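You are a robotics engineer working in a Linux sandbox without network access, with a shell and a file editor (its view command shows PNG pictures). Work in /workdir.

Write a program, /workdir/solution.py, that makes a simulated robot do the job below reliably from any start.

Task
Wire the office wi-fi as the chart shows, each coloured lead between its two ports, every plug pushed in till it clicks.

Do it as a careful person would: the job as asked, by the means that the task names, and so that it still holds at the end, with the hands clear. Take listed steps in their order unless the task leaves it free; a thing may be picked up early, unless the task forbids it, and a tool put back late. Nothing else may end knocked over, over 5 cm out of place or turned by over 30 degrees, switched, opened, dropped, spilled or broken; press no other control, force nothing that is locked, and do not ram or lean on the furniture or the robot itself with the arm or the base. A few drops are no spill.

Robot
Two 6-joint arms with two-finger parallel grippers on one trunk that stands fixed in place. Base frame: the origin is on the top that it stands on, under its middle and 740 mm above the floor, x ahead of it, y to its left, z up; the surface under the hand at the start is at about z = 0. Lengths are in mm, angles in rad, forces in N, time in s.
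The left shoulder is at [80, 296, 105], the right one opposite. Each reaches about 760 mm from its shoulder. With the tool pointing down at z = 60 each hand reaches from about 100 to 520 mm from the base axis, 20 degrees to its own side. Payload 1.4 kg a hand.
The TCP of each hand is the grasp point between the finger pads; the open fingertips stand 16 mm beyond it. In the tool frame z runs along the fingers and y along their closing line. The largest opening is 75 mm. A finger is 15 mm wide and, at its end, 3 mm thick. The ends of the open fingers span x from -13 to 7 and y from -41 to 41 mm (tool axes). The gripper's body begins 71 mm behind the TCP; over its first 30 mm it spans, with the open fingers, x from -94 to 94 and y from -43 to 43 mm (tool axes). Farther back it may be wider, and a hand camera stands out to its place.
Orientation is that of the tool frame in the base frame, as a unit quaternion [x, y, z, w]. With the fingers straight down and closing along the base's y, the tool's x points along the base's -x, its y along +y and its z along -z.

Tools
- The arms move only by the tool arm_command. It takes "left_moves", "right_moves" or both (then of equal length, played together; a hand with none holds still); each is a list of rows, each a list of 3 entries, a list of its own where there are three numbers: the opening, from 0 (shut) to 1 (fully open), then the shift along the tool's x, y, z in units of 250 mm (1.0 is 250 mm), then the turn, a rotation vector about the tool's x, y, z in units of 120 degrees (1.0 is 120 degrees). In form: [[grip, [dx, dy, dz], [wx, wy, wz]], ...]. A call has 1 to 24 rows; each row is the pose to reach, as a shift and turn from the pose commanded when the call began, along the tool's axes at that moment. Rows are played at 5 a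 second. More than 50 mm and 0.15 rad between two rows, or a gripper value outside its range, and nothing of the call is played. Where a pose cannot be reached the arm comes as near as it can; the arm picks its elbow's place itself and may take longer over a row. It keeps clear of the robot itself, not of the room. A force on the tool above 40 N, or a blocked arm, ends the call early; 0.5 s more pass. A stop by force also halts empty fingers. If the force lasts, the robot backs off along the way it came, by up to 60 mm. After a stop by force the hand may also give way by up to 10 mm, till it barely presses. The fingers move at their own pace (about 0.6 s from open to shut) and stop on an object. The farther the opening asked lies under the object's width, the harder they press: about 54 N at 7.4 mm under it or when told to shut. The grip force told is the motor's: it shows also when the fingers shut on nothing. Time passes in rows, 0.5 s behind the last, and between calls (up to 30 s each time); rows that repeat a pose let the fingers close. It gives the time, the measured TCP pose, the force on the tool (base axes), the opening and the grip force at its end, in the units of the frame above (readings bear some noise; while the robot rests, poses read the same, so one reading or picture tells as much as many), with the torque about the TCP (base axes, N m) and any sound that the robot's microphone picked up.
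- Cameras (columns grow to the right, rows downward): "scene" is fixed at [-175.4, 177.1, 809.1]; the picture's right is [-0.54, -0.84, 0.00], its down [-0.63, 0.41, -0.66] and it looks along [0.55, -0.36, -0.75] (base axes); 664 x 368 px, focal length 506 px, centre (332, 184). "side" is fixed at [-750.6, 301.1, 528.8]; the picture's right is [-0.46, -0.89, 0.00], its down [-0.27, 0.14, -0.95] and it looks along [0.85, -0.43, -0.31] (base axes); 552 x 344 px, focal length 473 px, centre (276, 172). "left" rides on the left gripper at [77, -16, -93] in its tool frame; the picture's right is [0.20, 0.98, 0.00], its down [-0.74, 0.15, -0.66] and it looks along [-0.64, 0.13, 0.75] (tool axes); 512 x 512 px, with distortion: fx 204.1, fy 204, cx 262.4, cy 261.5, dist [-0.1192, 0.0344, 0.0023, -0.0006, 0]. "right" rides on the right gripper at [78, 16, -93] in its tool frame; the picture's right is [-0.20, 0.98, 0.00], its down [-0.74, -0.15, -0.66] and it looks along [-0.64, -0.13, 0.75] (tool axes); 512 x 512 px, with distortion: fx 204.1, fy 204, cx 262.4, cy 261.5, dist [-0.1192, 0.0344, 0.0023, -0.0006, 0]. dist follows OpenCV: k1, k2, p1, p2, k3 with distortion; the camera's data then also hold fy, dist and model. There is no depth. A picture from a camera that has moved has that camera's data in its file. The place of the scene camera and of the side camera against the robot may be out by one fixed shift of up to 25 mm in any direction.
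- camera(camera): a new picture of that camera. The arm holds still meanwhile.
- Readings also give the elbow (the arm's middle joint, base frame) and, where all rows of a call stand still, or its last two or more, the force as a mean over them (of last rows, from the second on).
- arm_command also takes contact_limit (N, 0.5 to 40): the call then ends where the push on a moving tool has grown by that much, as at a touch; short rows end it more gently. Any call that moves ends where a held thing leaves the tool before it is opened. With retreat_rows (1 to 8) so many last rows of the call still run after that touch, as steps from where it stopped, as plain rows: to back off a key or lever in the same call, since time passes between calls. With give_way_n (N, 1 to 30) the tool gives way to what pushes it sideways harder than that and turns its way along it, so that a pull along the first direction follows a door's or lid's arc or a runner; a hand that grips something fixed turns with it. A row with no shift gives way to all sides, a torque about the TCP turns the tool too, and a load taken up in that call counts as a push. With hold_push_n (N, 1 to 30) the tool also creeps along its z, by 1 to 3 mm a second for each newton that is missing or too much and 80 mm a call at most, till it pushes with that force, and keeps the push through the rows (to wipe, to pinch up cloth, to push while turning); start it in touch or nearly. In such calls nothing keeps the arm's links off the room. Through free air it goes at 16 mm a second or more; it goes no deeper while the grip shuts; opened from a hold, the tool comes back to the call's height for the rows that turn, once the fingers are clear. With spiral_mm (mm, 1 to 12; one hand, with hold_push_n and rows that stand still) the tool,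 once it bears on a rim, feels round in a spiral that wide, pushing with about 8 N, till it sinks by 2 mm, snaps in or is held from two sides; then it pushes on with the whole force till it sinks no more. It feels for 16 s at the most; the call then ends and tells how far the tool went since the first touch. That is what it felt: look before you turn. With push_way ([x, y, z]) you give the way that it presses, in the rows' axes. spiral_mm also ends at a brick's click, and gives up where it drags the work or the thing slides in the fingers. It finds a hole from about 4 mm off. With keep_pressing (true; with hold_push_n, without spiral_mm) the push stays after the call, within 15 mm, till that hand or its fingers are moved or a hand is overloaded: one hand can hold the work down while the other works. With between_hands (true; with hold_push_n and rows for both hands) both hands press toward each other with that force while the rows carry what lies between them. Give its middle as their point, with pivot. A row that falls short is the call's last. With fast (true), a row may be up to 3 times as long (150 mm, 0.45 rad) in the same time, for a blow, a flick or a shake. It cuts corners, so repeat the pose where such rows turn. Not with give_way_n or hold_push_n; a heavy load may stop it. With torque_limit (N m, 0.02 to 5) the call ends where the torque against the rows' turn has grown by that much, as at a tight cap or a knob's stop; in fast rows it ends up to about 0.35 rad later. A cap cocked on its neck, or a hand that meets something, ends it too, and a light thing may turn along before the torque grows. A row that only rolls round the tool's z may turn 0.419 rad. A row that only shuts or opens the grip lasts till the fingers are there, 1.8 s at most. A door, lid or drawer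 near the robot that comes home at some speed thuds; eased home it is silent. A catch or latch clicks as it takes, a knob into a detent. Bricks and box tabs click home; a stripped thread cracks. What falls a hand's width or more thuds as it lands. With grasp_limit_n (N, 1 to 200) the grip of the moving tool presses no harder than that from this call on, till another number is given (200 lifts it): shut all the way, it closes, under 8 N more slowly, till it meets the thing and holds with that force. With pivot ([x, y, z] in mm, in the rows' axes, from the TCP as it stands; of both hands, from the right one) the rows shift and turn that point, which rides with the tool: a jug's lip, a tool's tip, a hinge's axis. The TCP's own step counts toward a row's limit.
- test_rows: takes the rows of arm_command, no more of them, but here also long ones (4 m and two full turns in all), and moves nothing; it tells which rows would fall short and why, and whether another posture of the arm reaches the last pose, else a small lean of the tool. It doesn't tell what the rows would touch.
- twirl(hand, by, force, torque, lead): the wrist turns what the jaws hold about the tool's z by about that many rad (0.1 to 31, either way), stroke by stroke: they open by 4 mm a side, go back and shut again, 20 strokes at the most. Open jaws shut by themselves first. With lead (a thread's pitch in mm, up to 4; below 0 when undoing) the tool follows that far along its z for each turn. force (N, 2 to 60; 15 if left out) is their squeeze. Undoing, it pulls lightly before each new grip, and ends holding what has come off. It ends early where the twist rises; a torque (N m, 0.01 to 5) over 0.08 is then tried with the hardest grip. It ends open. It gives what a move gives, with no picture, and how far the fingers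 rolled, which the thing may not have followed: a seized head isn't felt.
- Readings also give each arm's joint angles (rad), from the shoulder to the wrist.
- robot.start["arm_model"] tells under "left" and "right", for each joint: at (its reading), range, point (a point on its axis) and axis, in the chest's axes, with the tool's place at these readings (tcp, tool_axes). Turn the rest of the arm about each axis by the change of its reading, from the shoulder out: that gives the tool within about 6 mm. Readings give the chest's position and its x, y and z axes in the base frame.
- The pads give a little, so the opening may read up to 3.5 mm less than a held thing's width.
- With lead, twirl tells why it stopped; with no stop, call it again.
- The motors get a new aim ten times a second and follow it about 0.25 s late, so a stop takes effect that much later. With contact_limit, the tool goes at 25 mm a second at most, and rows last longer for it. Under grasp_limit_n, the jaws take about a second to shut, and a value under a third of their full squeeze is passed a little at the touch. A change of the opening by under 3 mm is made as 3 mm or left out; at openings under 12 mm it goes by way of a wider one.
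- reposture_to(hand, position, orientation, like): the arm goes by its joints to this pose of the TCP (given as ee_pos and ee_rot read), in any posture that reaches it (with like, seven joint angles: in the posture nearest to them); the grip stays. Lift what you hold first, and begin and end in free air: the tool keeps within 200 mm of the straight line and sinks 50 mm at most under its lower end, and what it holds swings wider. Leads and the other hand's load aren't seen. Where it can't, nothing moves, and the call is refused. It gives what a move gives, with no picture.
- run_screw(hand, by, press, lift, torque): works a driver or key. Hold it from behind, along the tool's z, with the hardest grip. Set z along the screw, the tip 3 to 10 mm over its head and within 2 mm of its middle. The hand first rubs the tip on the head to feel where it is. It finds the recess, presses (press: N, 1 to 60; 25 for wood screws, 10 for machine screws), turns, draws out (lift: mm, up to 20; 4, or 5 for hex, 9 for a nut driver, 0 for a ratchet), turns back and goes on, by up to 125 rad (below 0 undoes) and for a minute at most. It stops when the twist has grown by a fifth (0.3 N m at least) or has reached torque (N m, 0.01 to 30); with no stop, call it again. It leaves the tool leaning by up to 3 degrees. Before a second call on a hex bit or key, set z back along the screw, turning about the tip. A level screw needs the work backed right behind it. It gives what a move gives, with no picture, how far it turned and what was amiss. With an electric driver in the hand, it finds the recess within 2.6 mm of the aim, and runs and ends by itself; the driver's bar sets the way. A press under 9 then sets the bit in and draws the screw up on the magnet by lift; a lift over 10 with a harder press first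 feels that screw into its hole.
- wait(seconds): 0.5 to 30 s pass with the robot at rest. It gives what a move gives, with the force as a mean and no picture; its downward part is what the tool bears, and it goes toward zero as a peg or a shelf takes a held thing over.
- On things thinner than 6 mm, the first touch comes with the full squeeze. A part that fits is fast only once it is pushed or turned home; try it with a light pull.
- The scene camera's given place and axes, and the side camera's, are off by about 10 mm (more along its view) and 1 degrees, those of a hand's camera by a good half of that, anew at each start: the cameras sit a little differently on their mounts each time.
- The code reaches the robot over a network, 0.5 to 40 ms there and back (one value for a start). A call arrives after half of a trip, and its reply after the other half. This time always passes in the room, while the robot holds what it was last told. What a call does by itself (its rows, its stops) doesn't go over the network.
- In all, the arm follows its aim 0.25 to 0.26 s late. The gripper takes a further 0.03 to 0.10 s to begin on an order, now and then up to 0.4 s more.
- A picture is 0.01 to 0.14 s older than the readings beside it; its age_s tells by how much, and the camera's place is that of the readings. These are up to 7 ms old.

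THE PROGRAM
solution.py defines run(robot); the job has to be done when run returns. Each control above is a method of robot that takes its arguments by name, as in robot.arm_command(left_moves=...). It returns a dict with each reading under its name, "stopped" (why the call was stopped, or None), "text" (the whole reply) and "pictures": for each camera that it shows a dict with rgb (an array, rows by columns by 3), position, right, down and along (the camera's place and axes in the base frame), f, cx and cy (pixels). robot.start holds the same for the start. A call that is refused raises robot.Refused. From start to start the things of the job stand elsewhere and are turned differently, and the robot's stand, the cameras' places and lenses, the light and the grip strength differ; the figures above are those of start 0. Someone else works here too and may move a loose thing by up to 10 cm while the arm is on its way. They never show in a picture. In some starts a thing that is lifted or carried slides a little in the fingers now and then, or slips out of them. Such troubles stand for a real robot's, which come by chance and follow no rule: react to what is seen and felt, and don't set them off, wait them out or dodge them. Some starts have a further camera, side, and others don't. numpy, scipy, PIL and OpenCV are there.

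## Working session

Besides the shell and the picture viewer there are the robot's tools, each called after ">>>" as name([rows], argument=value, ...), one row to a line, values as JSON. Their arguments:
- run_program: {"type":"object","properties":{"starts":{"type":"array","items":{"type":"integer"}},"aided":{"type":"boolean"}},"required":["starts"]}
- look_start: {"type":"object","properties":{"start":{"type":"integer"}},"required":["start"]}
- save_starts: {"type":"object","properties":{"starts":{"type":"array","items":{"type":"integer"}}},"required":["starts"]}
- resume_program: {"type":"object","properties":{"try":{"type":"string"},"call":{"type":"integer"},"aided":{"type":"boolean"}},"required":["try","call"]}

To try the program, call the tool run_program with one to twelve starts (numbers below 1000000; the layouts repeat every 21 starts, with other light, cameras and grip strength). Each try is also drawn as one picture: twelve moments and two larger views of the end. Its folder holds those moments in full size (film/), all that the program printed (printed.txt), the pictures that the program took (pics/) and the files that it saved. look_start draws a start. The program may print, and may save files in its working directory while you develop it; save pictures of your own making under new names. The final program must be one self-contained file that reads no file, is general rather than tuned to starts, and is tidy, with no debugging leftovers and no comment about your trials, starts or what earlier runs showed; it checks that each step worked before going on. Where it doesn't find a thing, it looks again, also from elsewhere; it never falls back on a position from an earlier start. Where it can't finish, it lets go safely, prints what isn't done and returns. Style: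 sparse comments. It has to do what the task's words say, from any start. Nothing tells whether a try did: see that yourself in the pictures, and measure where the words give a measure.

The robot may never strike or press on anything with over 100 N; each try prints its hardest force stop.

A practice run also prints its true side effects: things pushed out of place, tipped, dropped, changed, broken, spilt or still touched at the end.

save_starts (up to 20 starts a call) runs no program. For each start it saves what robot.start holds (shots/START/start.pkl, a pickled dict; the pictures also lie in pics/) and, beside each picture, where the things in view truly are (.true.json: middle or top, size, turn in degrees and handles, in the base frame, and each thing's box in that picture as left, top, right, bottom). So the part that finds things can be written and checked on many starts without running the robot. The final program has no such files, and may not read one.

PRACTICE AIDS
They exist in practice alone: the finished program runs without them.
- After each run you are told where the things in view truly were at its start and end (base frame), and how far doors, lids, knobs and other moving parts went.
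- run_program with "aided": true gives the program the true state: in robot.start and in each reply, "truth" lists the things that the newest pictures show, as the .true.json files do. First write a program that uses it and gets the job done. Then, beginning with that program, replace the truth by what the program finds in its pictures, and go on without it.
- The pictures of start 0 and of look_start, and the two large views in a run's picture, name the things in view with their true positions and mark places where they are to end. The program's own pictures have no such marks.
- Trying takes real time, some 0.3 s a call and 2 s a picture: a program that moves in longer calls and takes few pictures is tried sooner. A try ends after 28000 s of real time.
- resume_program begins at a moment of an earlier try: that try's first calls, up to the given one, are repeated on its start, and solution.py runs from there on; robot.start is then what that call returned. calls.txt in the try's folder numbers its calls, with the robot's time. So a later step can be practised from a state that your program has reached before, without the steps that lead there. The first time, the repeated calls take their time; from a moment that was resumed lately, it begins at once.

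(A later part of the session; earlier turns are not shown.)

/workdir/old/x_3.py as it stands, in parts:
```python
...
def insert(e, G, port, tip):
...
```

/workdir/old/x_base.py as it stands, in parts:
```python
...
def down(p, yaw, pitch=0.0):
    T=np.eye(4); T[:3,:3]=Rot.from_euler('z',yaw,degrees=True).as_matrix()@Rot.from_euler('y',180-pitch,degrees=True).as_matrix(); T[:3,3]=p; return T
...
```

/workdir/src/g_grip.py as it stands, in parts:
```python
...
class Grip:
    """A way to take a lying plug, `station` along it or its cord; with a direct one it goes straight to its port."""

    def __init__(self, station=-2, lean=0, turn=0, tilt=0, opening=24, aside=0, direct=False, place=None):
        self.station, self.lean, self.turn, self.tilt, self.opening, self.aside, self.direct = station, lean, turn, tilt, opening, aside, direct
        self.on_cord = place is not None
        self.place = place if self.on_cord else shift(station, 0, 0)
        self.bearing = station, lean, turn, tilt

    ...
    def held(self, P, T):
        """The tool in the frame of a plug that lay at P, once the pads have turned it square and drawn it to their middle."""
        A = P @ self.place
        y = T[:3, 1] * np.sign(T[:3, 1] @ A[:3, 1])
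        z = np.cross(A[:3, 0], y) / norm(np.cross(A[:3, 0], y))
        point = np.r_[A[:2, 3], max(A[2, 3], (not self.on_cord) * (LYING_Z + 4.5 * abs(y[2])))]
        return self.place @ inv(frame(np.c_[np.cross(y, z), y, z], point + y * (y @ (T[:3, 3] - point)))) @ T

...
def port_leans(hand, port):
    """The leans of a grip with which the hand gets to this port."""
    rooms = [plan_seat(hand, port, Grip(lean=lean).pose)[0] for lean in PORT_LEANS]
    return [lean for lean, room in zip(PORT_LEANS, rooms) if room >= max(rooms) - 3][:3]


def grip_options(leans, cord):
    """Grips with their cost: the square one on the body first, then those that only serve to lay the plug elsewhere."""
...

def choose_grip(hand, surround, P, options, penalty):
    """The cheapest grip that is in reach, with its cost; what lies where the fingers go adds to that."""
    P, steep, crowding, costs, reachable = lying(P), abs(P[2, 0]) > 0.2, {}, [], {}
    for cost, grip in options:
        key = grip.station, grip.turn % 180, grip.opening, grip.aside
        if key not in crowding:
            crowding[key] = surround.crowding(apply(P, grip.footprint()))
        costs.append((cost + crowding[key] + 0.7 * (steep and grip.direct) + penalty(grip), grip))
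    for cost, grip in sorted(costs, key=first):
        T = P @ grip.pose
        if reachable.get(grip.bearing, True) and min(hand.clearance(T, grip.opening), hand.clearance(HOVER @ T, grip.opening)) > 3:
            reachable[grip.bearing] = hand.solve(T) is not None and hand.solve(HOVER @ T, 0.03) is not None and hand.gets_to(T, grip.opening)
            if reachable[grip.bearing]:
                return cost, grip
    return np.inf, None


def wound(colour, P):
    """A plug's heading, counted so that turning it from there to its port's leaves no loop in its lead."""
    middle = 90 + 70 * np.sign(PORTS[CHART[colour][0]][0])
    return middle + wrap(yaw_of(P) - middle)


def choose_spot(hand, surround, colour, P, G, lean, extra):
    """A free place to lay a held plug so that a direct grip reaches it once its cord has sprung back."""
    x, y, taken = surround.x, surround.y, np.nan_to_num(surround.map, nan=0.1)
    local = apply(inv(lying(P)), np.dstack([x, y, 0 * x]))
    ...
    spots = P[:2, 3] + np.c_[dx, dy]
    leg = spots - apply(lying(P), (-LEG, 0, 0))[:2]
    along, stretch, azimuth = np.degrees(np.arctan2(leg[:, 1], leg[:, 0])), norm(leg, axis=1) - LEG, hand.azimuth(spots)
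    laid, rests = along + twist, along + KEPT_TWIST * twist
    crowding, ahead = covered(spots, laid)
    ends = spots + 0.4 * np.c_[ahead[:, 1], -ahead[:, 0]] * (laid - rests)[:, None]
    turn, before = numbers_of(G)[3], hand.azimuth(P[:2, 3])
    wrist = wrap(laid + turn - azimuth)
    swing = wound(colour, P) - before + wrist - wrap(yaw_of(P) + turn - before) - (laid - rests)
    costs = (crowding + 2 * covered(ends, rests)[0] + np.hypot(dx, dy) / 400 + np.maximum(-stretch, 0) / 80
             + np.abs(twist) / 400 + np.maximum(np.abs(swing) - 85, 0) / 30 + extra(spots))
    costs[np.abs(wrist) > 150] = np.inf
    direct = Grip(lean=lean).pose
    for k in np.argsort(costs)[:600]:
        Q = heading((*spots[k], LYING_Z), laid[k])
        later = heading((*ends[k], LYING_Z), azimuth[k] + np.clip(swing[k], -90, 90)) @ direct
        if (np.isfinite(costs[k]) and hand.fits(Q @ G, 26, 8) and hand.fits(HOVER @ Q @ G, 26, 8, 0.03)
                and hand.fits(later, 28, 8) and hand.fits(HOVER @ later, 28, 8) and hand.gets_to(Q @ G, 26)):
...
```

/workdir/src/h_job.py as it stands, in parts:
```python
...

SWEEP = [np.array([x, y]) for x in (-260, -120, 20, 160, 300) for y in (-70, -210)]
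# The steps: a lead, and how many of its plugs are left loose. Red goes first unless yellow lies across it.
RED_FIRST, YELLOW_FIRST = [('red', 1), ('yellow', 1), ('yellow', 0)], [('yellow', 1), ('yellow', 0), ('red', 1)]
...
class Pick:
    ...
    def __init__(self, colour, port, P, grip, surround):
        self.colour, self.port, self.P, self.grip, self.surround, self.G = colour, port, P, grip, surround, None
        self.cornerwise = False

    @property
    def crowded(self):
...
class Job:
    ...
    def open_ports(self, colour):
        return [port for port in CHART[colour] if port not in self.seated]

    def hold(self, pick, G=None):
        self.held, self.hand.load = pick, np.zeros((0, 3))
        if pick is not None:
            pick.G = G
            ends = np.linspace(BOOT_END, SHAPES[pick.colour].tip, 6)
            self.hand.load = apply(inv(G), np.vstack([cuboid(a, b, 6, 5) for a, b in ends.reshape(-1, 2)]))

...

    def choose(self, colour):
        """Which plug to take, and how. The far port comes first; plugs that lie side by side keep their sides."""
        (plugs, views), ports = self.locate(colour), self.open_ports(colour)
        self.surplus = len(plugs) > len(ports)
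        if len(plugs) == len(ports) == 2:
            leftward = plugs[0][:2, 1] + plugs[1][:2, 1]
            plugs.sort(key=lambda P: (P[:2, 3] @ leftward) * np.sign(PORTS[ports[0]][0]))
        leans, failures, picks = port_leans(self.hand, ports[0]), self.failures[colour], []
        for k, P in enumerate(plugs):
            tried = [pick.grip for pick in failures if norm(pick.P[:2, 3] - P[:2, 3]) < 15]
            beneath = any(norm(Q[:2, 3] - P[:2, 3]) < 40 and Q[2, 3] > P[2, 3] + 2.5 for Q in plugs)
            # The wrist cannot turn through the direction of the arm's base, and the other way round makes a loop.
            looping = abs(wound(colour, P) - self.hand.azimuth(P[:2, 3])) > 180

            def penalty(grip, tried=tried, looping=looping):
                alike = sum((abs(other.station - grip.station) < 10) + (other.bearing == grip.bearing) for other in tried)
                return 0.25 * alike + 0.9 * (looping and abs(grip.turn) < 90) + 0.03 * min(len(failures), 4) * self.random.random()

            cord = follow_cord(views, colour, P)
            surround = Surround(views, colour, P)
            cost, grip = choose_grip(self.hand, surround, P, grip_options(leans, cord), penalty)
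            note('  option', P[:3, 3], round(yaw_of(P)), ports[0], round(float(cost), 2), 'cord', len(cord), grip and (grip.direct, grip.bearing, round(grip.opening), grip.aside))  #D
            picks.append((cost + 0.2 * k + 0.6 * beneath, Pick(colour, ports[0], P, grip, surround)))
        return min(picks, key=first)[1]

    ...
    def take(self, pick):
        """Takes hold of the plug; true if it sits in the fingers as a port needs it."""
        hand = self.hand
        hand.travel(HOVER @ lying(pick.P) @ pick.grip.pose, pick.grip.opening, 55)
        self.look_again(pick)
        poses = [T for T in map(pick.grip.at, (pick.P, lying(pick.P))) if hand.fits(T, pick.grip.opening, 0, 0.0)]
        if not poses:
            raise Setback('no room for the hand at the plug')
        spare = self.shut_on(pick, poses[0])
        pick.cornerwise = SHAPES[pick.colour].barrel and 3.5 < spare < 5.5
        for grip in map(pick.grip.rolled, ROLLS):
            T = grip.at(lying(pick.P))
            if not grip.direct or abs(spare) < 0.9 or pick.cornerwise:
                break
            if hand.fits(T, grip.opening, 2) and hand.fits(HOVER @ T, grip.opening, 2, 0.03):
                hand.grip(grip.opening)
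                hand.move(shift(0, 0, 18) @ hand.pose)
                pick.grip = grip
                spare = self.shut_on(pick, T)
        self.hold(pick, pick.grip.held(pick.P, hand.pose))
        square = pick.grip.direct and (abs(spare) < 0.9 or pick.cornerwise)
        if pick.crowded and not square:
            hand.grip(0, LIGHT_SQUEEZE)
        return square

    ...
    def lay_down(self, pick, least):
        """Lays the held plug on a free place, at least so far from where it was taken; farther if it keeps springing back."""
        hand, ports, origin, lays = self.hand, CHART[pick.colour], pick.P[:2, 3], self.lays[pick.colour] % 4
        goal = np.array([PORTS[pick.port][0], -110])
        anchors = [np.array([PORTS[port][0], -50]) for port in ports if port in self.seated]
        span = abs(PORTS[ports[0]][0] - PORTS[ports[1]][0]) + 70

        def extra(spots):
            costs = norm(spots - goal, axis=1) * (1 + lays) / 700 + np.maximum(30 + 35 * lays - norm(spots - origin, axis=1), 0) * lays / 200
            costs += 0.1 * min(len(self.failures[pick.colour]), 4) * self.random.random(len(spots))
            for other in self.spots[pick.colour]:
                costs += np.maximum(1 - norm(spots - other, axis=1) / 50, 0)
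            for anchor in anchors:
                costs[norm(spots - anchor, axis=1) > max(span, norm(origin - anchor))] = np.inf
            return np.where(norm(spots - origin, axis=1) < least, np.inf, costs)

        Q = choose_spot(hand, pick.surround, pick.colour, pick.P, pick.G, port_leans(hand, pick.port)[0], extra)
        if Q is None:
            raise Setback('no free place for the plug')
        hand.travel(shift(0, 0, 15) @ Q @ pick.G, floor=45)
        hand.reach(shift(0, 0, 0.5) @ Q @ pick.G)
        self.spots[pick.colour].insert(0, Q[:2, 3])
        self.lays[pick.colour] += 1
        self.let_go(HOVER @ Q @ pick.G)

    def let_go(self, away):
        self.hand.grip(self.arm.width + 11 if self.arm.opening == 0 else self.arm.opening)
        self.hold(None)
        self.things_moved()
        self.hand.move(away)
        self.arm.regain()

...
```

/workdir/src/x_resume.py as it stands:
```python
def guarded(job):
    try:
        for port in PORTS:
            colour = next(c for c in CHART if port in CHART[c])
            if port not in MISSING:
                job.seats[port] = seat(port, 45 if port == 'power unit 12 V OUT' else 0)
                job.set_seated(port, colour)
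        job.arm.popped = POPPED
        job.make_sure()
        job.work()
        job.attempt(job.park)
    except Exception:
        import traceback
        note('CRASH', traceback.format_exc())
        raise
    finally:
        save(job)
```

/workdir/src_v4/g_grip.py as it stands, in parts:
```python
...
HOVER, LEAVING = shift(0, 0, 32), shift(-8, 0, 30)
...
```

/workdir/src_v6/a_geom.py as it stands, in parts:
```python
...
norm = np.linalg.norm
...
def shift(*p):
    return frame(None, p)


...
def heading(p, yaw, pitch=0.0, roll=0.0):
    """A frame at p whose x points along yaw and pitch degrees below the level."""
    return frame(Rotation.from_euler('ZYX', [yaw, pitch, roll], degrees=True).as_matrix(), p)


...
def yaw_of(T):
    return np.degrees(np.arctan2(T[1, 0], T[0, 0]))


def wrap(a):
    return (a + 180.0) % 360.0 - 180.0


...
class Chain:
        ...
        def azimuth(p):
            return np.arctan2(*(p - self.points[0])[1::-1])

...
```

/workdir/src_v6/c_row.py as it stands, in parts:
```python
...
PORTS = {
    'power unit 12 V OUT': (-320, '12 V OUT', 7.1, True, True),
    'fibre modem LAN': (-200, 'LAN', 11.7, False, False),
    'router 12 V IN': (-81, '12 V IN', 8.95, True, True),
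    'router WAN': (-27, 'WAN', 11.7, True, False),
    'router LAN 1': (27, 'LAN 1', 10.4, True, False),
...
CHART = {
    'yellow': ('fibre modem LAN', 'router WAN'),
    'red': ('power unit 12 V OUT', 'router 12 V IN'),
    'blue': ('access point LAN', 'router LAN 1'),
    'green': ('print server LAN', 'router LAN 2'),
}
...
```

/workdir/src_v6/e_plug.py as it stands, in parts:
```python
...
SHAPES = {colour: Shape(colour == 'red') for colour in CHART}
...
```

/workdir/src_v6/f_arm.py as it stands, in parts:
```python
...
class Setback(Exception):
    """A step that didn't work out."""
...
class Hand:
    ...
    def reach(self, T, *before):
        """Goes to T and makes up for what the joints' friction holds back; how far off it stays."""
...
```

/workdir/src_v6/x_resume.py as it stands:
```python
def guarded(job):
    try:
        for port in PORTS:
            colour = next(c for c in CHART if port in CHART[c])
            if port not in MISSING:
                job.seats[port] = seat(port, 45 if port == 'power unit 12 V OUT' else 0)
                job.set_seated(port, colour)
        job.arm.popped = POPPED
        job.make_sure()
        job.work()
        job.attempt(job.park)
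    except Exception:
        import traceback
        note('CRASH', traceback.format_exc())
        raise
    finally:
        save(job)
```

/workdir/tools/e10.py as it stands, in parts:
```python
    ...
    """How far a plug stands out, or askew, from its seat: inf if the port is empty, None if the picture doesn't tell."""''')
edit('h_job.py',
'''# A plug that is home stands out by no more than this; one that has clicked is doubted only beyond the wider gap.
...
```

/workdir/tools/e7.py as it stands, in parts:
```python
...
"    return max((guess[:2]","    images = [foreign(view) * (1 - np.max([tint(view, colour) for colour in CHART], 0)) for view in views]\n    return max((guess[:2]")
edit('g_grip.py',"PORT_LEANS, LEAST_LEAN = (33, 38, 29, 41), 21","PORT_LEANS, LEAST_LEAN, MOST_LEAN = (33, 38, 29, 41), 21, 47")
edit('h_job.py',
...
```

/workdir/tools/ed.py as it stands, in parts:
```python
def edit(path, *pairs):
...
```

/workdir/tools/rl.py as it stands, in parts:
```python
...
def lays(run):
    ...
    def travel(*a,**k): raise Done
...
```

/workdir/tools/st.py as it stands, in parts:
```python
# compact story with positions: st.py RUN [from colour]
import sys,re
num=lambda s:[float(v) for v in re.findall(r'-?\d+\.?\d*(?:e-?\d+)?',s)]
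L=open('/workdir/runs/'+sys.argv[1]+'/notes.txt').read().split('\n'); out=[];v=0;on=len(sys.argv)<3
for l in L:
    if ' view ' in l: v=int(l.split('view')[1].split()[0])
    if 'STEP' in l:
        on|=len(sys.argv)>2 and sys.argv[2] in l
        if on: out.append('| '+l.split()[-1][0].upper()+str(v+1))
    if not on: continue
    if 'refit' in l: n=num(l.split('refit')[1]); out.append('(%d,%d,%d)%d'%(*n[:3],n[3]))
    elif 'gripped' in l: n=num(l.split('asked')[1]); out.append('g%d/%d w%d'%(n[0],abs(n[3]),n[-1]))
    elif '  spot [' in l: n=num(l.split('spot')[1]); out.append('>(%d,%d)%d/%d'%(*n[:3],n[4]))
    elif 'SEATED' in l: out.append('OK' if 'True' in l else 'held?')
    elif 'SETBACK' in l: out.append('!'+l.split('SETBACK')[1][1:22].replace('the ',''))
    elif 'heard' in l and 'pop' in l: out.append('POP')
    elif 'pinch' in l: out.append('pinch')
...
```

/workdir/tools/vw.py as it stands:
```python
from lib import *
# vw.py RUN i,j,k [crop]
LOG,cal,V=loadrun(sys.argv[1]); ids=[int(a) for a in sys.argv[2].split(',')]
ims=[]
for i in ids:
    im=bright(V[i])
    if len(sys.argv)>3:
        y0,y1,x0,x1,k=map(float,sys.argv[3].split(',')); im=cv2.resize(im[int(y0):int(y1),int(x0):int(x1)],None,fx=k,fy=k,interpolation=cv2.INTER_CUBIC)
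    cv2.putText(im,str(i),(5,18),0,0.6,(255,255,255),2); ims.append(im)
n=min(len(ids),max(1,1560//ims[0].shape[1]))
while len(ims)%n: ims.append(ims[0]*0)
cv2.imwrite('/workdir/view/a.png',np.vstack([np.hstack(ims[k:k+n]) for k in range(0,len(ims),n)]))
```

```bash
cd /workdir; for r in 026_start111 030_start132; do echo == $r; awk '/STEP green/{n++} n==3' runs/$r/notes.txt | grep -E "refit|gripped|slip|captured|SETBACK|heard|stopped|pressed|view|tip" | cut -c1-140 | awk '/tip/{k++; if(k%2) next} {print}' | head -36; done; cd tools; python vw.py 030_start132 27,30,44,45,47,48
```

```text
== 026_start111
[197]     view 58 marks 1 tool [ 130.96 -170.78   76.42   90.09    0.3     0.16] res [-0.21  0.33 -0.1 ]
[199]     view 59 marks 0 tool [ 289.88 -295.62   75.8    40.56    9.84   -0.2 ] res [-0.02  0.16  0.15]
[201]     view 60 marks 1 tool [ 233.52 -241.87   73.43   40.25   19.99   -0.18] res [ 0.07  0.15 -0.07]
[203]     view 61 marks 0 tool [ 227.56 -266.84   51.29  -89.6    28.79    0.  ] res [ 0.31  0.29 -0.4 ]
[203]   refit [ 227.71 -276.84    5.29] [-97.27   0.8    1.49] doubt [0.04 0.05 0.03]
[206]   gripped [-10.27   0.    11.83  -0.    29.05  -0.  ] asked [-10.58  -1.21  12.7    8.    29.     0.  ] width 13.0
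[207]     view 62 marks 0 tool [ 227.63 -266.48   18.14  -89.53   28.85   -0.08] res [ 0.25  0.27 -0.14]
[211]     view 63 marks 5 tool [ 82.33 -43.78  49.85  89.69  29.2   -0.71] res [ 0.57 -0.18  0.08]
[211]   slip 2.25 -13.0 edges 1.73
[212]       tip [  0.71 -16.42  -2.17] ang [-0.19  0.08 -0.65] trim [-0.48  1.73 -0.08]
[212] SETBACK the plug did not go home
== 030_start132
[189]     view 43 marks 1 tool [ 136.76 -168.17   75.37   90.38    0.48    0.2 ] res [-0.3   0.32 -0.06]
[191]     view 44 marks 4 tool [ 279.01 -240.41   76.85   85.8    10.08   -0.42] res [-0.17 -0.   -0.18]
[193]     view 45 marks 4 tool [ 198.97 -234.82   74.52   85.9    10.      0.43] res [0.09 0.31 0.12]
[196]     view 46 marks 0 tool [ 221.45 -262.02   53.14  -84.05   32.76    0.22] res [0.79 0.38 0.02]
[196]   refit [ 222.   -273.92    5.73] [-99.67   0.18  -0.21] doubt [0.05 0.05 0.02]
[199]   gripped [-11.47   0.    10.87   0.    32.81   0.  ] asked [-11.26  -2.65  12.43  16.    33.     0.  ] width 13.0
[205]       tip [ 1.27 -6.88 -1.64] ang [-0.48  0.12 -0.86] trim [-2.42  2.72 -0.05]
[206]     view 47 marks 5 tool [ 81.8  -44.61  48.21  89.31  32.58  -1.09] res [ 0.72 -0.22  0.24]
[206]   slip 1.5 -5.0 edges 1.82
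[208]       tip [-0.5  -4.74 -2.78] ang [-1.01  2.25 -0.53] trim [-3.18  4.31  0.08]
[210]       tip [-0.83 -4.57 -3.01] ang [-1.2   2.26 -0.61] trim [-2.93  4.17 -0.04]
[212]     view 48 marks 5 tool [ 79.66 -42.57  48.1   89.38  28.02  -1.26] res [ 1.06 -0.23  0.27]
[212]   slip 0.0 -1.0 edges 1.78
[213]       tip [ 0.08 -4.64 -6.08] ang [-1.24  2.26 -0.54] trim [-3.17  3.93  0.04]
[215]       tip [-1.54 -4.76 -2.28] ang [-1.15  2.32 -0.89] trim [-3.37  4.96  0.06]
[217]       tip [-2.5  -4.63 -4.11] ang [-1.18  2.29 -0.64] trim [-2.58  4.68  0.49]
[219]       tip [-0.96 -4.68 -3.59] ang [-0.93  2.56 -0.1 ] trim [-2.08  3.91  0.41]
[221]     view 49 marks 5 tool [ 78.96 -42.58  47.71  89.25  27.83  -1.03] res [ 0.72 -0.17 -0.03]
[221]   slip 0.25 -1.0 edges 1.73
[222]       tip [-0.56 -4.24  1.38] ang [-1.08  2.24 -0.21] trim [-2.18  3.83  0.34]
[224]       tip [-1.07 -4.64 -7.48] ang [-0.97  2.1  -0.18] trim [-2.03  3.57  0.98]
[226]       tip [-2.4  -4.4  -4.58] ang [-1.08  2.39 -0.9 ] trim [-1.79  3.7   0.41]
[228]       tip [ 0.28 -4.44 -3.01] ang [-0.83  2.21  0.2 ] trim [-1.55  3.53  1.35]
[229] SETBACK the plug did not go home
[230]         arm 23 t 454.7 w 12.7 heard: pop, pop
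[239]     view 50 marks 2 tool [-320.8   -29.12   76.89   89.73   20.22    0.35] res [-0.02  0.11 -0.1 ]
[241]     view 51 marks 4 tool [-222.28    4.93  120.05  101.69   10.4    -0.08] res [-0.66  0.04  0.01]
[243]     view 52 marks 7 tool [-14.2  -29.71  93.63  66.7   32.01   0.01] res [-0.28  0.2   0.06]
[245]     view 53 marks 5 tool [ 92.21 -34.72  93.9   64.02  32.13  -0.09] res [0.02 0.11 0.03]
[247]     view 54 marks 3 tool [ 68.08 -54.91  74.6    4.34  31.86   0.2 ] res [0.19 0.22 0.17]
[249]     view 55 marks 2 tool [261.64 -52.79  76.92  14.89  20.36   0.47] res [ 0.16  0.44 -0.06]
[251]     view 56 marks 2 tool [267.69 -22.87  97.45  75.08  31.99  -0.28] res [-0.36  0.25  0.63]
[253]     view 57 marks 3 tool [328.77 -51.32  75.33  80.23  31.8   -0.12] res [ 0.29 -0.29 -0.03]
```

View /workdir/view/a.png

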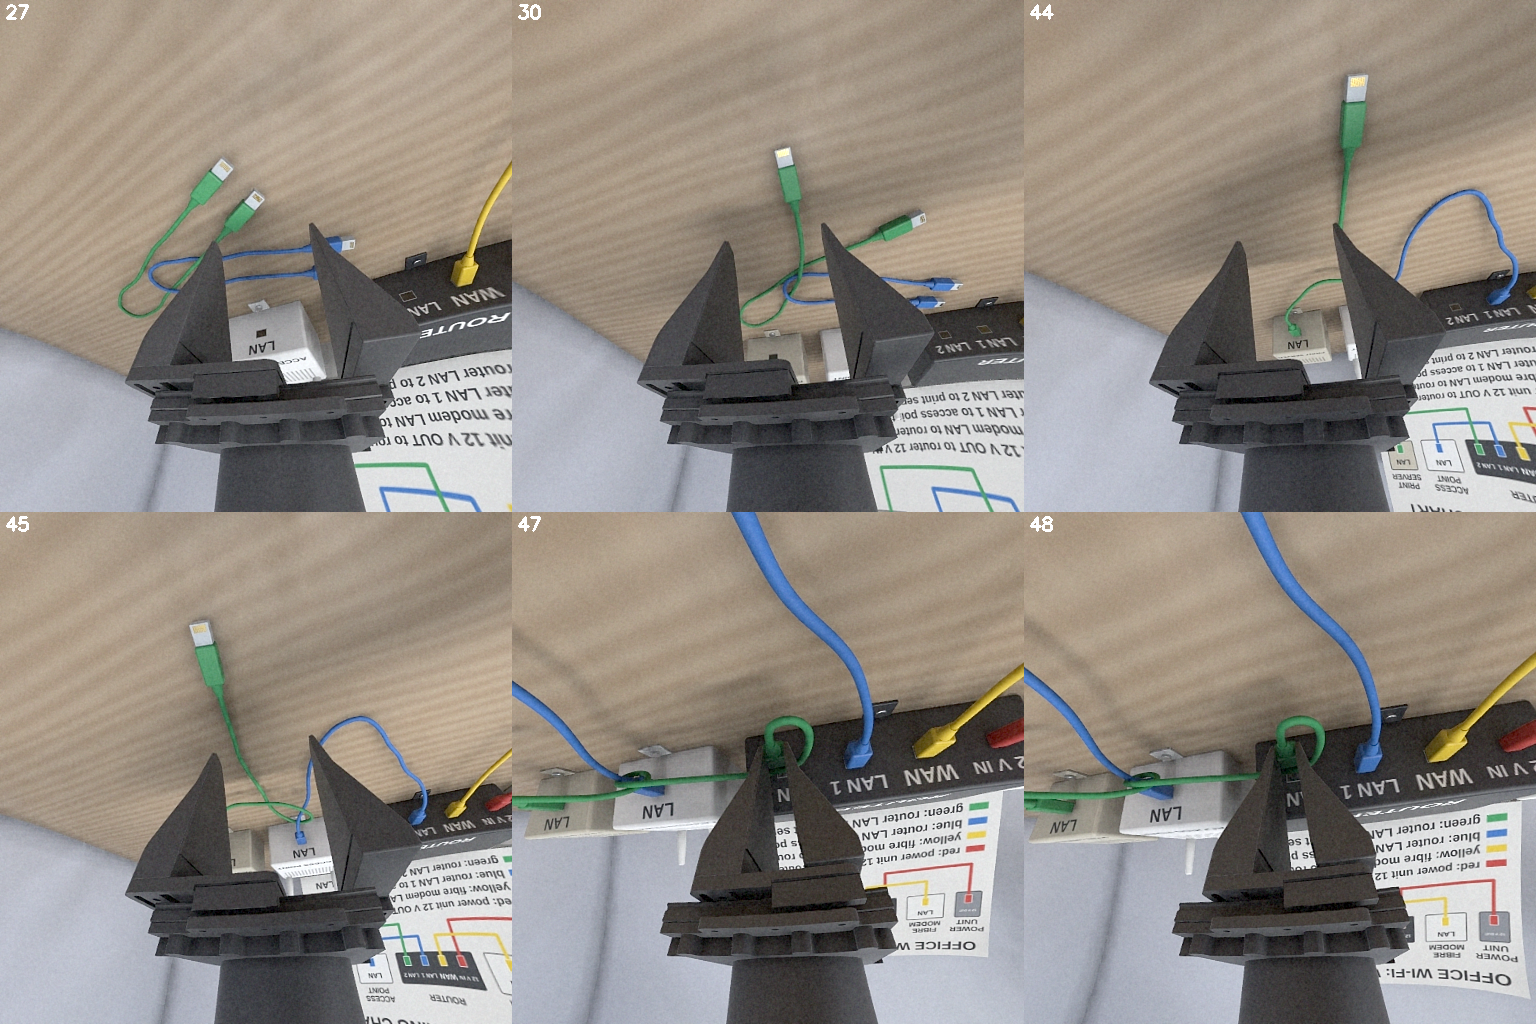

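```bash
cd /workdir/tools; cat > e1.py <<'E'
from ed import edit
edit('g_grip.py',
'''    def __init__(self, station=-2, lean=0, turn=0, tilt=0, opening=24, aside=0, direct=False, place=None):
        self.station, self.lean, self.turn, self.tilt, self.opening, self.aside, self.direct = station, lean, turn, tilt, opening, aside, direct
        self.on_cord = place is not None
''','''    def __init__(self, station=-2, lean=0, turn=0, tilt=0, opening=24, aside=0, direct=False, place=None, roll=0):
        self.station, self.lean, self.turn, self.tilt, self.opening, self.aside, self.direct = station, lean, turn, tilt, opening, aside, direct
        self.on_cord, self.roll = place is not None, roll
''',
'''def choose_grip(hand, surround, P, options, penalty):''',
'''def righting_options():
    """Grips on the round boot of a plug that lies on its side, which is then rolled over as it is laid down."""
    return [(abs(lean) / 200 - 0.6, Grip(-20, lean, turn, 20 * side, 17, roll=50 * (side if turn else -side)))
            for turn, lean, side in product((0, 180), (0, -12, 15), (-1, 1))]


def choose_grip(hand, surround, P, options, penalty):''',
'''def wound(colour, P):
    """A plug's heading, counted so that turning it from there to its port's leaves no loop in its lead."""
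    middle = 90 + 70 * np.sign(PORTS[CHART[colour][0]][0])
    return middle + wrap(yaw_of(P) - middle)


def choose_spot(hand, surround, colour, P, G, lean, extra):
    """A free place to lay a held plug so that a direct grip reaches it once its cord has sprung back."""
''','''def choose_spot(hand, surround, P, wound, G, lean, extra):
    """A free place to lay a held plug so that a direct grip reaches it once its cord has sprung back.

    Unless `wound` is None, it is the heading from which the plug has to be turned to its port without a loop.
    """
''',
'''    swing = wound(colour, P) - before + wrist - wrap(yaw_of(P) + turn - before) - (laid - rests)
''','''    swing = wrap(rests - azimuth) if wound is None else wound - before + wrist - wrap(yaw_of(P) + turn - before) - (laid - rests)
''')
edit('h_job.py',
'''SWEEP = [np.array([x, y]) for x in (-260, -120, 20, 160, 300) for y in (-70, -210)]
''','''SWEEP = [np.array(spot) for spot in [*product((-260, -120, 20, 160, 300), (-70, -210)), (140, -340), (280, -340)]]
''',
'''        self.cornerwise = False

''','''        self.cornerwise = self.on_side = False

''',
'''    def choose(self, colour):
''','''    def wound(self, colour, P):
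        """The heading of a lead's last plug, counted so that it makes no loop; None where there is slack for one."""
        far, near = (PORTS[port][0] for port in CHART[colour])
        if abs(far - near) < 200 or self.open_ports(colour) != list(CHART[colour][1:]) or self.lays[colour] > 3:
            return None
        middle = 90 + 70 * np.sign(far)
        return middle + wrap(yaw_of(P) - middle)

    def choose(self, colour):
''',
'''            tried = [pick.grip for pick in failures if norm(pick.P[:2, 3] - P[:2, 3]) < 15]
''','''            tried = [pick for pick in failures if norm(pick.P[:2, 3] - P[:2, 3]) < 15]
''',
'''            looping = abs(wound(colour, P) - self.hand.azimuth(P[:2, 3])) > 180
''','''            wound = self.wound(colour, P)
            looping = wound is not None and abs(wound - self.hand.azimuth(P[:2, 3])) > 180
''',
'''sum((abs(other.station - grip.station) < 10) + (other.bearing == grip.bearing) for other in tried)''',
'''sum((abs(pick.grip.station - grip.station) < 10) + (pick.grip.bearing == grip.bearing) for pick in tried)''',
'''            cost, grip = choose_grip(self.hand, surround, P, grip_options(leans, cord), penalty)
''','''            options = grip_options(leans, cord) + righting_options() * any(pick.on_side for pick in tried)
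            cost, grip = choose_grip(self.hand, surround, P, options, penalty)
''',
'''        self.hold(pick, pick.grip.held(pick.P, hand.pose))
        square''','''        pick.on_side = not SHAPES[pick.colour].barrel and abs(pick.grip.station) < 10 and -2.9 < spare < -1.2
        if pick.on_side and not any(other.on_side for other in self.failures[pick.colour]):
            raise Setback('the plug lies on its side')
        self.hold(pick, pick.grip.held(pick.P, hand.pose))
        square''',
'''        Q = choose_spot(hand, pick.surround, pick.colour, pick.P, pick.G, port_leans(hand, pick.port)[0], extra)
        if Q is None:
            raise Setback('no free place for the plug')
        hand.travel(shift(0, 0, 15) @ Q @ pick.G, floor=45)
        hand.reach(shift(0, 0, 0.5) @ Q @ pick.G)
        self.spots[pick.colour].insert(0, Q[:2, 3])
        self.lays[pick.colour] += 1
        self.let_go(HOVER @ Q @ pick.G)
''','''        G = heading((0, 0, abs(pick.grip.roll) / 10), 0, 0, pick.grip.roll) @ pick.G
        Q = choose_spot(hand, pick.surround, pick.P, self.wound(pick.colour, pick.P), G, port_leans(hand, pick.port)[0], extra)
        if Q is None:
            raise Setback('no free place for the plug')
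        hand.travel(shift(0, 0, 15) @ Q @ G, floor=45)
        hand.reach(shift(0, 0, 0.5) @ Q @ G)
        self.spots[pick.colour].insert(0, Q[:2, 3])
        self.lays[pick.colour] += 1
        for other in self.failures[pick.colour]:
            other.on_side = False
        self.let_go(HOVER @ Q @ G)
''')
E
python e1.py; cat ed.py; grep -n "^CHART\|^PORTS" -A9 ../src/c_row.py | head -30; grep -n "def heading" -A4 ../src/a_geom.py; grep -n "STEP green" ../runs/031_start174/notes.txt ../runs/031_start153/notes.txt ../runs/030_start132/notes.txt | awk -F: '{c[$1]++; if(c[$1]==3) print}'; ls ../src
```

```text
def edit(path, *pairs):
    p='/workdir/src/'+path; s=open(p).read()
    for a,b in zip(pairs[::2],pairs[1::2]):
        if isinstance(a,tuple):
            i=s.index(a[0]); j=s.index(a[1],i) if a[1] else len(s); s=s[:i]+b+s[j:]
        else:
            assert s.count(a)>=1,(path,a); s=s.replace(a,b)
    open(p,'w').write(s)
5:PORTS = {
6-    'power unit 12 V OUT': (-320, '12 V OUT', 7.1, True, True),
7-    'fibre modem LAN': (-200, 'LAN', 11.7, False, False),
8-    'router 12 V IN': (-81, '12 V IN', 8.95, True, True),
9-    'router WAN': (-27, 'WAN', 11.7, True, False),
10-    'router LAN 1': (27, 'LAN 1', 10.4, True, False),
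11-    'router LAN 2': (81, 'LAN 2', 10.3, True, False),
12-    'access point LAN': (200, 'LAN', 11.7, False, False),
13-    'print server LAN': (330, 'LAN', 11.7, False, False),
14-}
15:CHART = {
16-    'yellow': ('fibre modem LAN', 'router WAN'),
17-    'red': ('power unit 12 V OUT', 'router 12 V IN'),
18-    'blue': ('access point LAN', 'router LAN 1'),
19-    'green': ('print server LAN', 'router LAN 2'),
20-}
21-# middle, half width, depth
22-BOXES = [(-320, 35, 85), (-200, 55, 85), (0, 115, 105), (200, 55, 85), (330, 45, 75)]
23-BOX_HEIGHT = 72.0
24-
55:def heading(p, yaw, pitch=0.0, roll=0.0):
56-    """A frame at p whose x points along yaw and pitch degrees below the level."""
57-    return frame(Rotation.from_euler('ZYX', [yaw, pitch, roll], degrees=True).as_matrix(), p)
58-
59-
../runs/031_start174/notes.txt:344:[176] STEP green
../runs/031_start153/notes.txt:363:[184] STEP green
../runs/030_start132/notes.txt:370:[187] STEP green
a_geom.py
b_cam.py
c_row.py
d_calib.py
e_plug.py
f_arm.py
g_grip.py
h_job.py
x_resume.py
x_set.py
y_probe.py
z_dev.py
```

```bash
cd /workdir; for p in 031_start174:176 031_start153:184 030_start132:187; do r=${p%:*}; n=${p#*:}; grep -v test_rows runs/$r/calls.txt | sed -n "$((n-1)),$((n+2))p" | cut -c1-90; echo; done; head -3 runs/031_start174/calls.txt | cut -c1-200; echo "MISSING, POPPED = ['router LAN 2'], False" > src/w_m.py; cd tools; ./build.sh z_dev.py w_m.py x_resume.py
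```

```text
185 292.7 s arm_command
186 293.4 s reposture_to
187 295.2 s arm_command
188 295.2 s camera

198 320.4 s arm_command
199 321.1 s reposture_to
200 322.9 s arm_command
201 322.9 s camera

206 327.7 s arm_command
207 328.4 s reposture_to
208 330.2 s arm_command
209 330.2 s camera

1 1.4 s arm_command
2 2.1 s reposture_to
3 4.0 s arm_command
built 2114
```

>>> resume_program(try="031_start174", call=186)

```text
start 174: the program crashed; ended at 293 s after 0 calls; force stops 0; side effects: none; picture: runs/032_start174/film.png
truly, at the start (base frame, mm): red lead middle [189.0, -141.0, 3.0]; red plug middle [211.0, -277.0, 6.0], turned -162.0 degrees; red plug middle [247.0, -265.0, 6.0], turned -160.0 degrees; yellow lead middle [232.0, -120.0, 5.0]; yellow plug middle [297.0, -220.0, 6.0], turned -139.0 degrees; yellow plug middle [318.0, -201.0, 6.0], turned -142.0 degrees; blue lead middle [455.0, -346.0, 4.0]; blue plug middle [379.0, -254.0, 6.0], turned 32.0 degrees; blue plug middle [411.0, -235.0, 6.0], turned 29.0 degrees; green lead middle [496.0, -414.0, 3.0]; green plug middle [361.0, -378.0, 6.0], turned 66.0 degrees; green plug middle [377.0, -346.0, 7.0], turned 69.0 degrees; wiring chart middle [541.0, 17.0, 163.0], turned -45.0 degrees
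truly, at the end (base frame, mm): red lead middle [143.0, -83.0, 20.0]; red plug middle [300.0, -88.0, 39.0], turned -45.0 degrees; red plug middle [131.0, 82.0, 38.0], turned -44.0 degrees; yellow lead middle [200.0, -139.0, 20.0]; yellow plug middle [339.0, -124.0, 38.0], turned -47.0 degrees; yellow plug middle [218.0, -2.0, 38.0], turned -45.0 degrees; blue lead middle [371.0, -307.0, 21.0]; blue plug middle [378.0, -162.0, 38.0], turned -45.0 degrees; blue plug middle [500.0, -285.0, 38.0], turned -45.0 degrees; green lead middle [449.0, -396.0, 18.0]; green plug middle [278.0, -423.0, 7.0], turned 66.0 degrees; green plug middle [592.0, -376.0, 38.0], turned -47.0 degrees; wiring chart middle [541.0, 17.0, 163.0], turned -45.0 degrees
Traceback (most recent call last):
  File "solution.py", line 2043, in run
    arm = Arm(robot)
  File "solution.py", line 1027, in __init__
    self.robot, self.chain, self.lens = robot, Chain(robot.start), Lens(robot.start['pictures']['right'])
                                                                        ~~~~~~~~~~~~~~~~~~~~~~~^^^^^^^^^
KeyError: 'right'
```

>>> resume_program(try="031_start153", call=199)

```text
start 153: the program crashed; ended at 321 s after 0 calls; force stops 0; side effects: none; picture: runs/033_start153/film.png
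truly, at the start (base frame, mm): red lead middle [189.0, -141.0, 3.0]; red plug middle [211.0, -277.0, 6.0], turned -162.0 degrees; red plug middle [247.0, -265.0, 6.0], turned -160.0 degrees; yellow lead middle [232.0, -120.0, 5.0]; yellow plug middle [297.0, -220.0, 6.0], turned -139.0 degrees; yellow plug middle [318.0, -201.0, 6.0], turned -142.0 degrees; blue lead middle [455.0, -346.0, 4.0]; blue plug middle [379.0, -254.0, 6.0], turned 32.0 degrees; blue plug middle [411.0, -235.0, 6.0], turned 29.0 degrees; green lead middle [496.0, -414.0, 3.0]; green plug middle [361.0, -378.0, 6.0], turned 66.0 degrees; green plug middle [377.0, -346.0, 7.0], turned 69.0 degrees; wiring chart middle [541.0, 17.0, 163.0], turned -45.0 degrees
truly, at the end (base frame, mm): red lead middle [143.0, -83.0, 20.0]; red plug middle [300.0, -88.0, 39.0], turned -45.0 degrees; red plug middle [131.0, 82.0, 38.0], turned -44.0 degrees; yellow lead middle [201.0, -140.0, 20.0]; yellow plug middle [339.0, -124.0, 38.0], turned -46.0 degrees; yellow plug middle [217.0, -2.0, 38.0], turned -45.0 degrees; blue lead middle [368.0, -305.0, 20.0]; blue plug middle [378.0, -162.0, 38.0], turned -45.0 degrees; blue plug middle [500.0, -285.0, 39.0], turned -45.0 degrees; green lead middle [407.0, -410.0, 17.0]; green plug middle [217.0, -500.0, 7.0], turned -60.0 degrees; green plug middle [592.0, -377.0, 38.0], turned -45.0 degrees; wiring chart middle [541.0, 17.0, 163.0], turned -45.0 degrees
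Traceback (most recent call last):
  File "solution.py", line 2043, in run
    arm = Arm(robot)
  File "solution.py", line 1027, in __init__
    self.robot, self.chain, self.lens = robot, Chain(robot.start), Lens(robot.start['pictures']['right'])
                                                                        ~~~~~~~~~~~~~~~~~~~~~~~^^^^^^^^^
KeyError: 'right'
```

>>> resume_program(try="030_start132", call=207)

```text
start 132: the program crashed; ended at 328 s after 0 calls; force stops 0; side effects: none; picture: runs/034_start132/film.png
truly, at the start (base frame, mm): red lead middle [189.0, -141.0, 3.0]; red plug middle [211.0, -277.0, 6.0], turned -162.0 degrees; red plug middle [247.0, -265.0, 6.0], turned -160.0 degrees; yellow lead middle [232.0, -120.0, 5.0]; yellow plug middle [297.0, -220.0, 6.0], turned -139.0 degrees; yellow plug middle [318.0, -201.0, 6.0], turned -142.0 degrees; blue lead middle [455.0, -346.0, 4.0]; blue plug middle [379.0, -254.0, 6.0], turned 32.0 degrees; blue plug middle [411.0, -235.0, 6.0], turned 29.0 degrees; green lead middle [496.0, -414.0, 3.0]; green plug middle [361.0, -378.0, 6.0], turned 66.0 degrees; green plug middle [377.0, -346.0, 7.0], turned 69.0 degrees; wiring chart middle [541.0, 17.0, 163.0], turned -45.0 degrees
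truly, at the end (base frame, mm): red lead middle [142.0, -84.0, 22.0]; red plug middle [300.0, -88.0, 39.0], turned -45.0 degrees; red plug middle [131.0, 82.0, 38.0], turned -44.0 degrees; yellow lead middle [201.0, -140.0, 20.0]; yellow plug middle [339.0, -125.0, 38.0], turned -45.0 degrees; yellow plug middle [218.0, -2.0, 38.0], turned -45.0 degrees; blue lead middle [366.0, -302.0, 20.0]; blue plug middle [378.0, -162.0, 38.0], turned -45.0 degrees; blue plug middle [500.0, -285.0, 38.0], turned -45.0 degrees; green lead middle [457.0, -389.0, 20.0]; green plug middle [329.0, -487.0, 6.0], turned 125.0 degrees; green plug middle [592.0, -377.0, 38.0], turned -43.0 degrees; wiring chart middle [541.0, 17.0, 163.0], turned -45.0 degrees
Traceback (most recent call last):
  File "solution.py", line 2043, in run
    arm = Arm(robot)
  File "solution.py", line 1027, in __init__
    self.robot, self.chain, self.lens = robot, Chain(robot.start), Lens(robot.start['pictures']['right'])
                                                                        ~~~~~~~~~~~~~~~~~~~~~~~^^^^^^^^^
KeyError: 'right'
```

>>> resume_program(try="031_start174", call=188)

```text
start 174: the program ran to its end; ended at 969 s after 526 calls; force stops 0; side effects: none; picture: runs/035_start174/film.png
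truly, at the start (base frame, mm): red lead middle [189.0, -141.0, 3.0]; red plug middle [211.0, -277.0, 6.0], turned -162.0 degrees; red plug middle [247.0, -265.0, 6.0], turned -160.0 degrees; yellow lead middle [232.0, -120.0, 5.0]; yellow plug middle [297.0, -220.0, 6.0], turned -139.0 degrees; yellow plug middle [318.0, -201.0, 6.0], turned -142.0 degrees; blue lead middle [455.0, -346.0, 4.0]; blue plug middle [379.0, -254.0, 6.0], turned 32.0 degrees; blue plug middle [411.0, -235.0, 6.0], turned 29.0 degrees; green lead middle [496.0, -414.0, 3.0]; green plug middle [361.0, -378.0, 6.0], turned 66.0 degrees; green plug middle [377.0, -346.0, 7.0], turned 69.0 degrees; wiring chart middle [541.0, 17.0, 163.0], turned -45.0 degrees
truly, at the end (base frame, mm): red lead middle [143.0, -83.0, 20.0]; red plug middle [300.0, -88.0, 39.0], turned -45.0 degrees; red plug middle [131.0, 82.0, 38.0], turned -44.0 degrees; yellow lead middle [200.0, -139.0, 20.0]; yellow plug middle [339.0, -124.0, 38.0], turned -47.0 degrees; yellow plug middle [218.0, -2.0, 38.0], turned -45.0 degrees; blue lead middle [363.0, -285.0, 20.0]; blue plug middle [406.0, -213.0, 9.0], turned -86.0 degrees; blue plug middle [500.0, -285.0, 39.0], turned -45.0 degrees; green lead middle [448.0, -363.0, 20.0]; green plug middle [316.0, -272.0, 9.0], turned -157.0 degrees; green plug middle [591.0, -376.0, 38.0], turned -47.0 degrees; wiring chart middle [541.0, 17.0, 163.0], turned -45.0 degrees
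Setback: the plug lies on its side.
Setback: the fingers met something on their way down.
Setback: the plug lies on its side.
Setback: the plug lies on its side.
Setback: the plug lies on its side.
Setback: the fingers met something on their way down.
Setback: the plug lies on its side.
Setback: the fingers met something on their way down.
Setback: the fingers met something on their way down.
Setback: the plug is not where it was seen.
Setback: the plug lies on its side.
Not done: no plug is home in router LAN 1, router LAN 2.
```

>>> resume_program(try="031_start153", call=201)

```text
start 153: the program ran to its end; ended at 433 s after 87 calls; force stops 0; side effects: none; picture: runs/036_start153/film.png
truly, at the start (base frame, mm): red lead middle [189.0, -141.0, 3.0]; red plug middle [211.0, -277.0, 6.0], turned -162.0 degrees; red plug middle [247.0, -265.0, 6.0], turned -160.0 degrees; yellow lead middle [232.0, -120.0, 5.0]; yellow plug middle [297.0, -220.0, 6.0], turned -139.0 degrees; yellow plug middle [318.0, -201.0, 6.0], turned -142.0 degrees; blue lead middle [455.0, -346.0, 4.0]; blue plug middle [379.0, -254.0, 6.0], turned 32.0 degrees; blue plug middle [411.0, -235.0, 6.0], turned 29.0 degrees; green lead middle [496.0, -414.0, 3.0]; green plug middle [361.0, -378.0, 6.0], turned 66.0 degrees; green plug middle [377.0, -346.0, 7.0], turned 69.0 degrees; wiring chart middle [541.0, 17.0, 163.0], turned -45.0 degrees
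truly, at the end (base frame, mm): red lead middle [143.0, -83.0, 20.0]; red plug middle [300.0, -88.0, 39.0], turned -45.0 degrees; red plug middle [131.0, 82.0, 38.0], turned -44.0 degrees; yellow lead middle [201.0, -140.0, 20.0]; yellow plug middle [339.0, -124.0, 38.0], turned -46.0 degrees; yellow plug middle [217.0, -2.0, 38.0], turned -45.0 degrees; blue lead middle [365.0, -302.0, 19.0]; blue plug middle [378.0, -162.0, 38.0], turned -45.0 degrees; blue plug middle [500.0, -285.0, 38.0], turned -45.0 degrees; green lead middle [428.0, -355.0, 25.0]; green plug middle [416.0, -200.0, 38.0], turned 135.0 degrees; green plug middle [592.0, -376.0, 38.0], turned -46.0 degrees; wiring chart middle [541.0, 17.0, 163.0], turned -45.0 degrees
All four leads are plugged in.
```

>>> resume_program(try="030_start132", call=209)

```text
start 132: the program ran to its end; ended at 536 s after 128 calls; force stops 0; side effects: none; picture: runs/037_start132/film.png
truly, at the start (base frame, mm): red lead middle [189.0, -141.0, 3.0]; red plug middle [211.0, -277.0, 6.0], turned -162.0 degrees; red plug middle [247.0, -265.0, 6.0], turned -160.0 degrees; yellow lead middle [232.0, -120.0, 5.0]; yellow plug middle [297.0, -220.0, 6.0], turned -139.0 degrees; yellow plug middle [318.0, -201.0, 6.0], turned -142.0 degrees; blue lead middle [455.0, -346.0, 4.0]; blue plug middle [379.0, -254.0, 6.0], turned 32.0 degrees; blue plug middle [411.0, -235.0, 6.0], turned 29.0 degrees; green lead middle [496.0, -414.0, 3.0]; green plug middle [361.0, -378.0, 6.0], turned 66.0 degrees; green plug middle [377.0, -346.0, 7.0], turned 69.0 degrees; wiring chart middle [541.0, 17.0, 163.0], turned -45.0 degrees
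truly, at the end (base frame, mm): red lead middle [142.0, -84.0, 22.0]; red plug middle [300.0, -88.0, 39.0], turned -45.0 degrees; red plug middle [131.0, 82.0, 38.0], turned -44.0 degrees; yellow lead middle [201.0, -140.0, 20.0]; yellow plug middle [339.0, -125.0, 38.0], turned -45.0 degrees; yellow plug middle [218.0, -2.0, 38.0], turned -45.0 degrees; blue lead middle [382.0, -280.0, 25.0]; blue plug middle [378.0, -163.0, 38.0], turned -44.0 degrees; blue plug middle [500.0, -285.0, 38.0], turned -45.0 degrees; green lead middle [452.0, -339.0, 27.0]; green plug middle [416.0, -200.0, 38.0], turned -45.0 degrees; green plug middle [592.0, -377.0, 38.0], turned -44.0 degrees; wiring chart middle [541.0, 17.0, 163.0], turned -45.0 degrees
Setback: the plug did not go home.
All four leads are plugged in.
```

```bash
cd /workdir/tools; python st.py 035_start174 green 1500; python st.py 036_start153; python st.py 037_start132; grep -E "option|gripped|refit" ../runs/035_start174/notes.txt | head -24 | cut -c1-170
```

```text
| G1 (141,-266,7)-145 g0/180 w11 !plug lies on its  | G8 (142,-267,6)-143 g-19/180 w10 >(112,-117)176/166 | G11 g-56/180 w2 >(87,-80)129/138 | G15 (63,-116,7)145 g-11/0 w11 !fingers met somet | G18 g-57/9 w2 >(91,-74)130/130 | G21 (69,-119,7)147 g-11/0 w11 !plug lies on its  | G25 (68,-125,8)150 g-20/0 w2 >(158,-95)84/104 | G28 (67,-135,7)158 g-11/8 w11 !plug lies on its  held? | G43 (57,-143,7)163 g-19/180 w6 >(117,-68)158/139 | G46 g-68/12 w2 >(21,-84)135/145 | G50 (50,-144,6)167 g-11/16 w11 !plug lies on its  | G54 (46,-150,8)165 g-19/180 w6 >(136,-75)165/135 | G57 (89,-81,8)133 g-11/0 w10 !fingers met somet | G63 (87,-83,8)137 g12/0 w10 >(27,-128)100/139 | G66 (47,-125,6)140 g-10/0 w11 !plug lies on its  | G69 (48,-128,9)141 g-19/180 w10 >(123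,-83)169/130 | G82 g-60/168 w2 >(28,-92)133/143 | G85 (56,-112,7)144 g19/180 w10 >(116,-67)117/117 | G88 (96,-82,8)121 g-10/0 w10 !fingers met somet | G96 (98,-81,7)120 g-11/0 w11 !fingers met somet | G99 (98,-81,8)121 g19/180 w10 >(23,-126)135/145 | G102 (51,-110,7)144 !plug is not where | G112 g-49/165 w2 >(26,-117)133/143 | G115 POP (53,-135,4)165 g-10/16 w10 !plug lies on its  held?
| G1 (152,-362,7)-104 g0/180 w12 >(32,-212)-253/-205 | G15 (20,-235,7)156 g-10/24 w13 OK
| G1 (221,-274,5)-100 g0/180 w13 >(116,-124)-252/-203 | G14 (95,-163,7)169 g-19/180 w12 >(95,-88)116/136 | G17 (69,-137,7)159 g-10/24 w12 !plug did not go h >(99,-77)136/136 | G23 (62,-141,8)160 g-11/8 w12 OK
[16]   option [ 141.32 -266.43    6.2 ] -145 router LAN 2 0.4 cord 10 (False, (0, 0, 180, 0), 28, 0)
[18]   refit [ 141.69 -266.68    7.16] [-145.2     6.02   -6.9 ] doubt [0.04 0.03 0.16]
[21]   gripped [  1.75   0.    11.94 180.    -0.25   0.  ] asked [  0.7   0.   12.3 180.    0.    0. ] width 11.0
[28]   option [ 142.48 -267.29    6.59] -145 router LAN 2 -0.59 cord 10 (False, (-20, 0, 180, -20), 17, 0)
[30]   refit [ 142.37 -267.22    6.59] [-143.68    3.25   -5.07] doubt [0.03 0.03 0.19]
[33]   gripped [-18.96   0.    13.37 180.    -0.05   0.  ] asked [-19.3   -5.68  14.2  180.     0.   -20.  ] width 10.8
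[46]   option [  72.1  -140.93    6.12] 165 router LAN 2 0.76 cord 9 (False, (np.float64(-57.0), 0, 180, 0), 22, 0)
[51]   gripped [-56.12  -0.    11.08 180.     0.12   0.  ] asked [-56.3  -0.   11.  180.    0.    0. ] width 2.5
[62]   option [  63.73 -116.71    8.  ] 145 router LAN 2 0.01 cord 10 (True, (-2, 33, 0, 0), 28, 0)
[64]   refit [  63.55 -116.78    7.66] [145.2    0.6   -8.08] doubt [0.14 0.1  0.17]
[66]   gripped [-11.55   0.    12.57   0.    33.24  -0.  ] asked [-11.63   0.    12.43  -0.    33.     0.  ] width 11.0
[76]   option [  61.9  -119.8     7.21] 149 router LAN 2 0.77 cord 10 (False, (np.float64(-57.0), 0, 0, 0), 22, 0)
[81]   gripped [-56.84  -4.2   11.3    9.     0.02   0.  ] asked [-57.41  -4.28  11.     9.     0.     0.  ] width 2.3
[94]   option [  69.41 -119.06    7.45] 148 router LAN 2 0.44 cord 10 (True, (-2, 33, 0, 0), 28, 0)
[96]   refit [  69.29 -119.27    7.57] [147.76   3.29  -4.41] doubt [0.07 0.25 0.14]
[99]   gripped [-12.55   0.    12.13  -0.    32.76  -0.  ] asked [-11.63   0.    12.43  -0.    33.     0.  ] width 11.0
[106]   option [  68.77 -125.01    8.79] 151 router LAN 2 0.47 cord 10 (False, (-20, 0, 0, 20), 17, 0)
[108]   refit [  68.63 -125.1     8.8 ] [150.22   1.8   -4.1 ] doubt [0.19 0.13 0.12]
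[112]   gripped [-21.46   0.    18.55   0.     0.17   0.  ] asked [-20.7   -5.68  14.2   -0.     0.    20.  ] width 2.3
[126]   option [  67.73 -136.68    7.22] 158 router LAN 2 0.17 cord 9 (True, (-2, 33, -8, 0), 32, 0)
[128]   refit [  67.14 -135.9     7.37] [158.14  -8.47 -10.59] doubt [0.08 0.07 0.14]
[130]   gripped [-10.09  -0.    12.73  -0.    24.33  -0.  ] asked [-11.53   1.34  12.43  -8.    33.     0.  ] width 11.0
[169]   option [  56.95 -143.2     6.96] 167 router LAN 2 -0.59 cord 8 (False, (-20, 0, 180, -20), 17, 0)
[171]   refit [  57.23 -143.27    7.43] [163.79   5.45  -3.65] doubt [0.09 0.09 0.05]
```

```bash
cd /workdir/tools; python vw.py 035_start174 5,6,11,12,25,26,43,44,45 0,400,0,512,1
```

```text
(no output)
```

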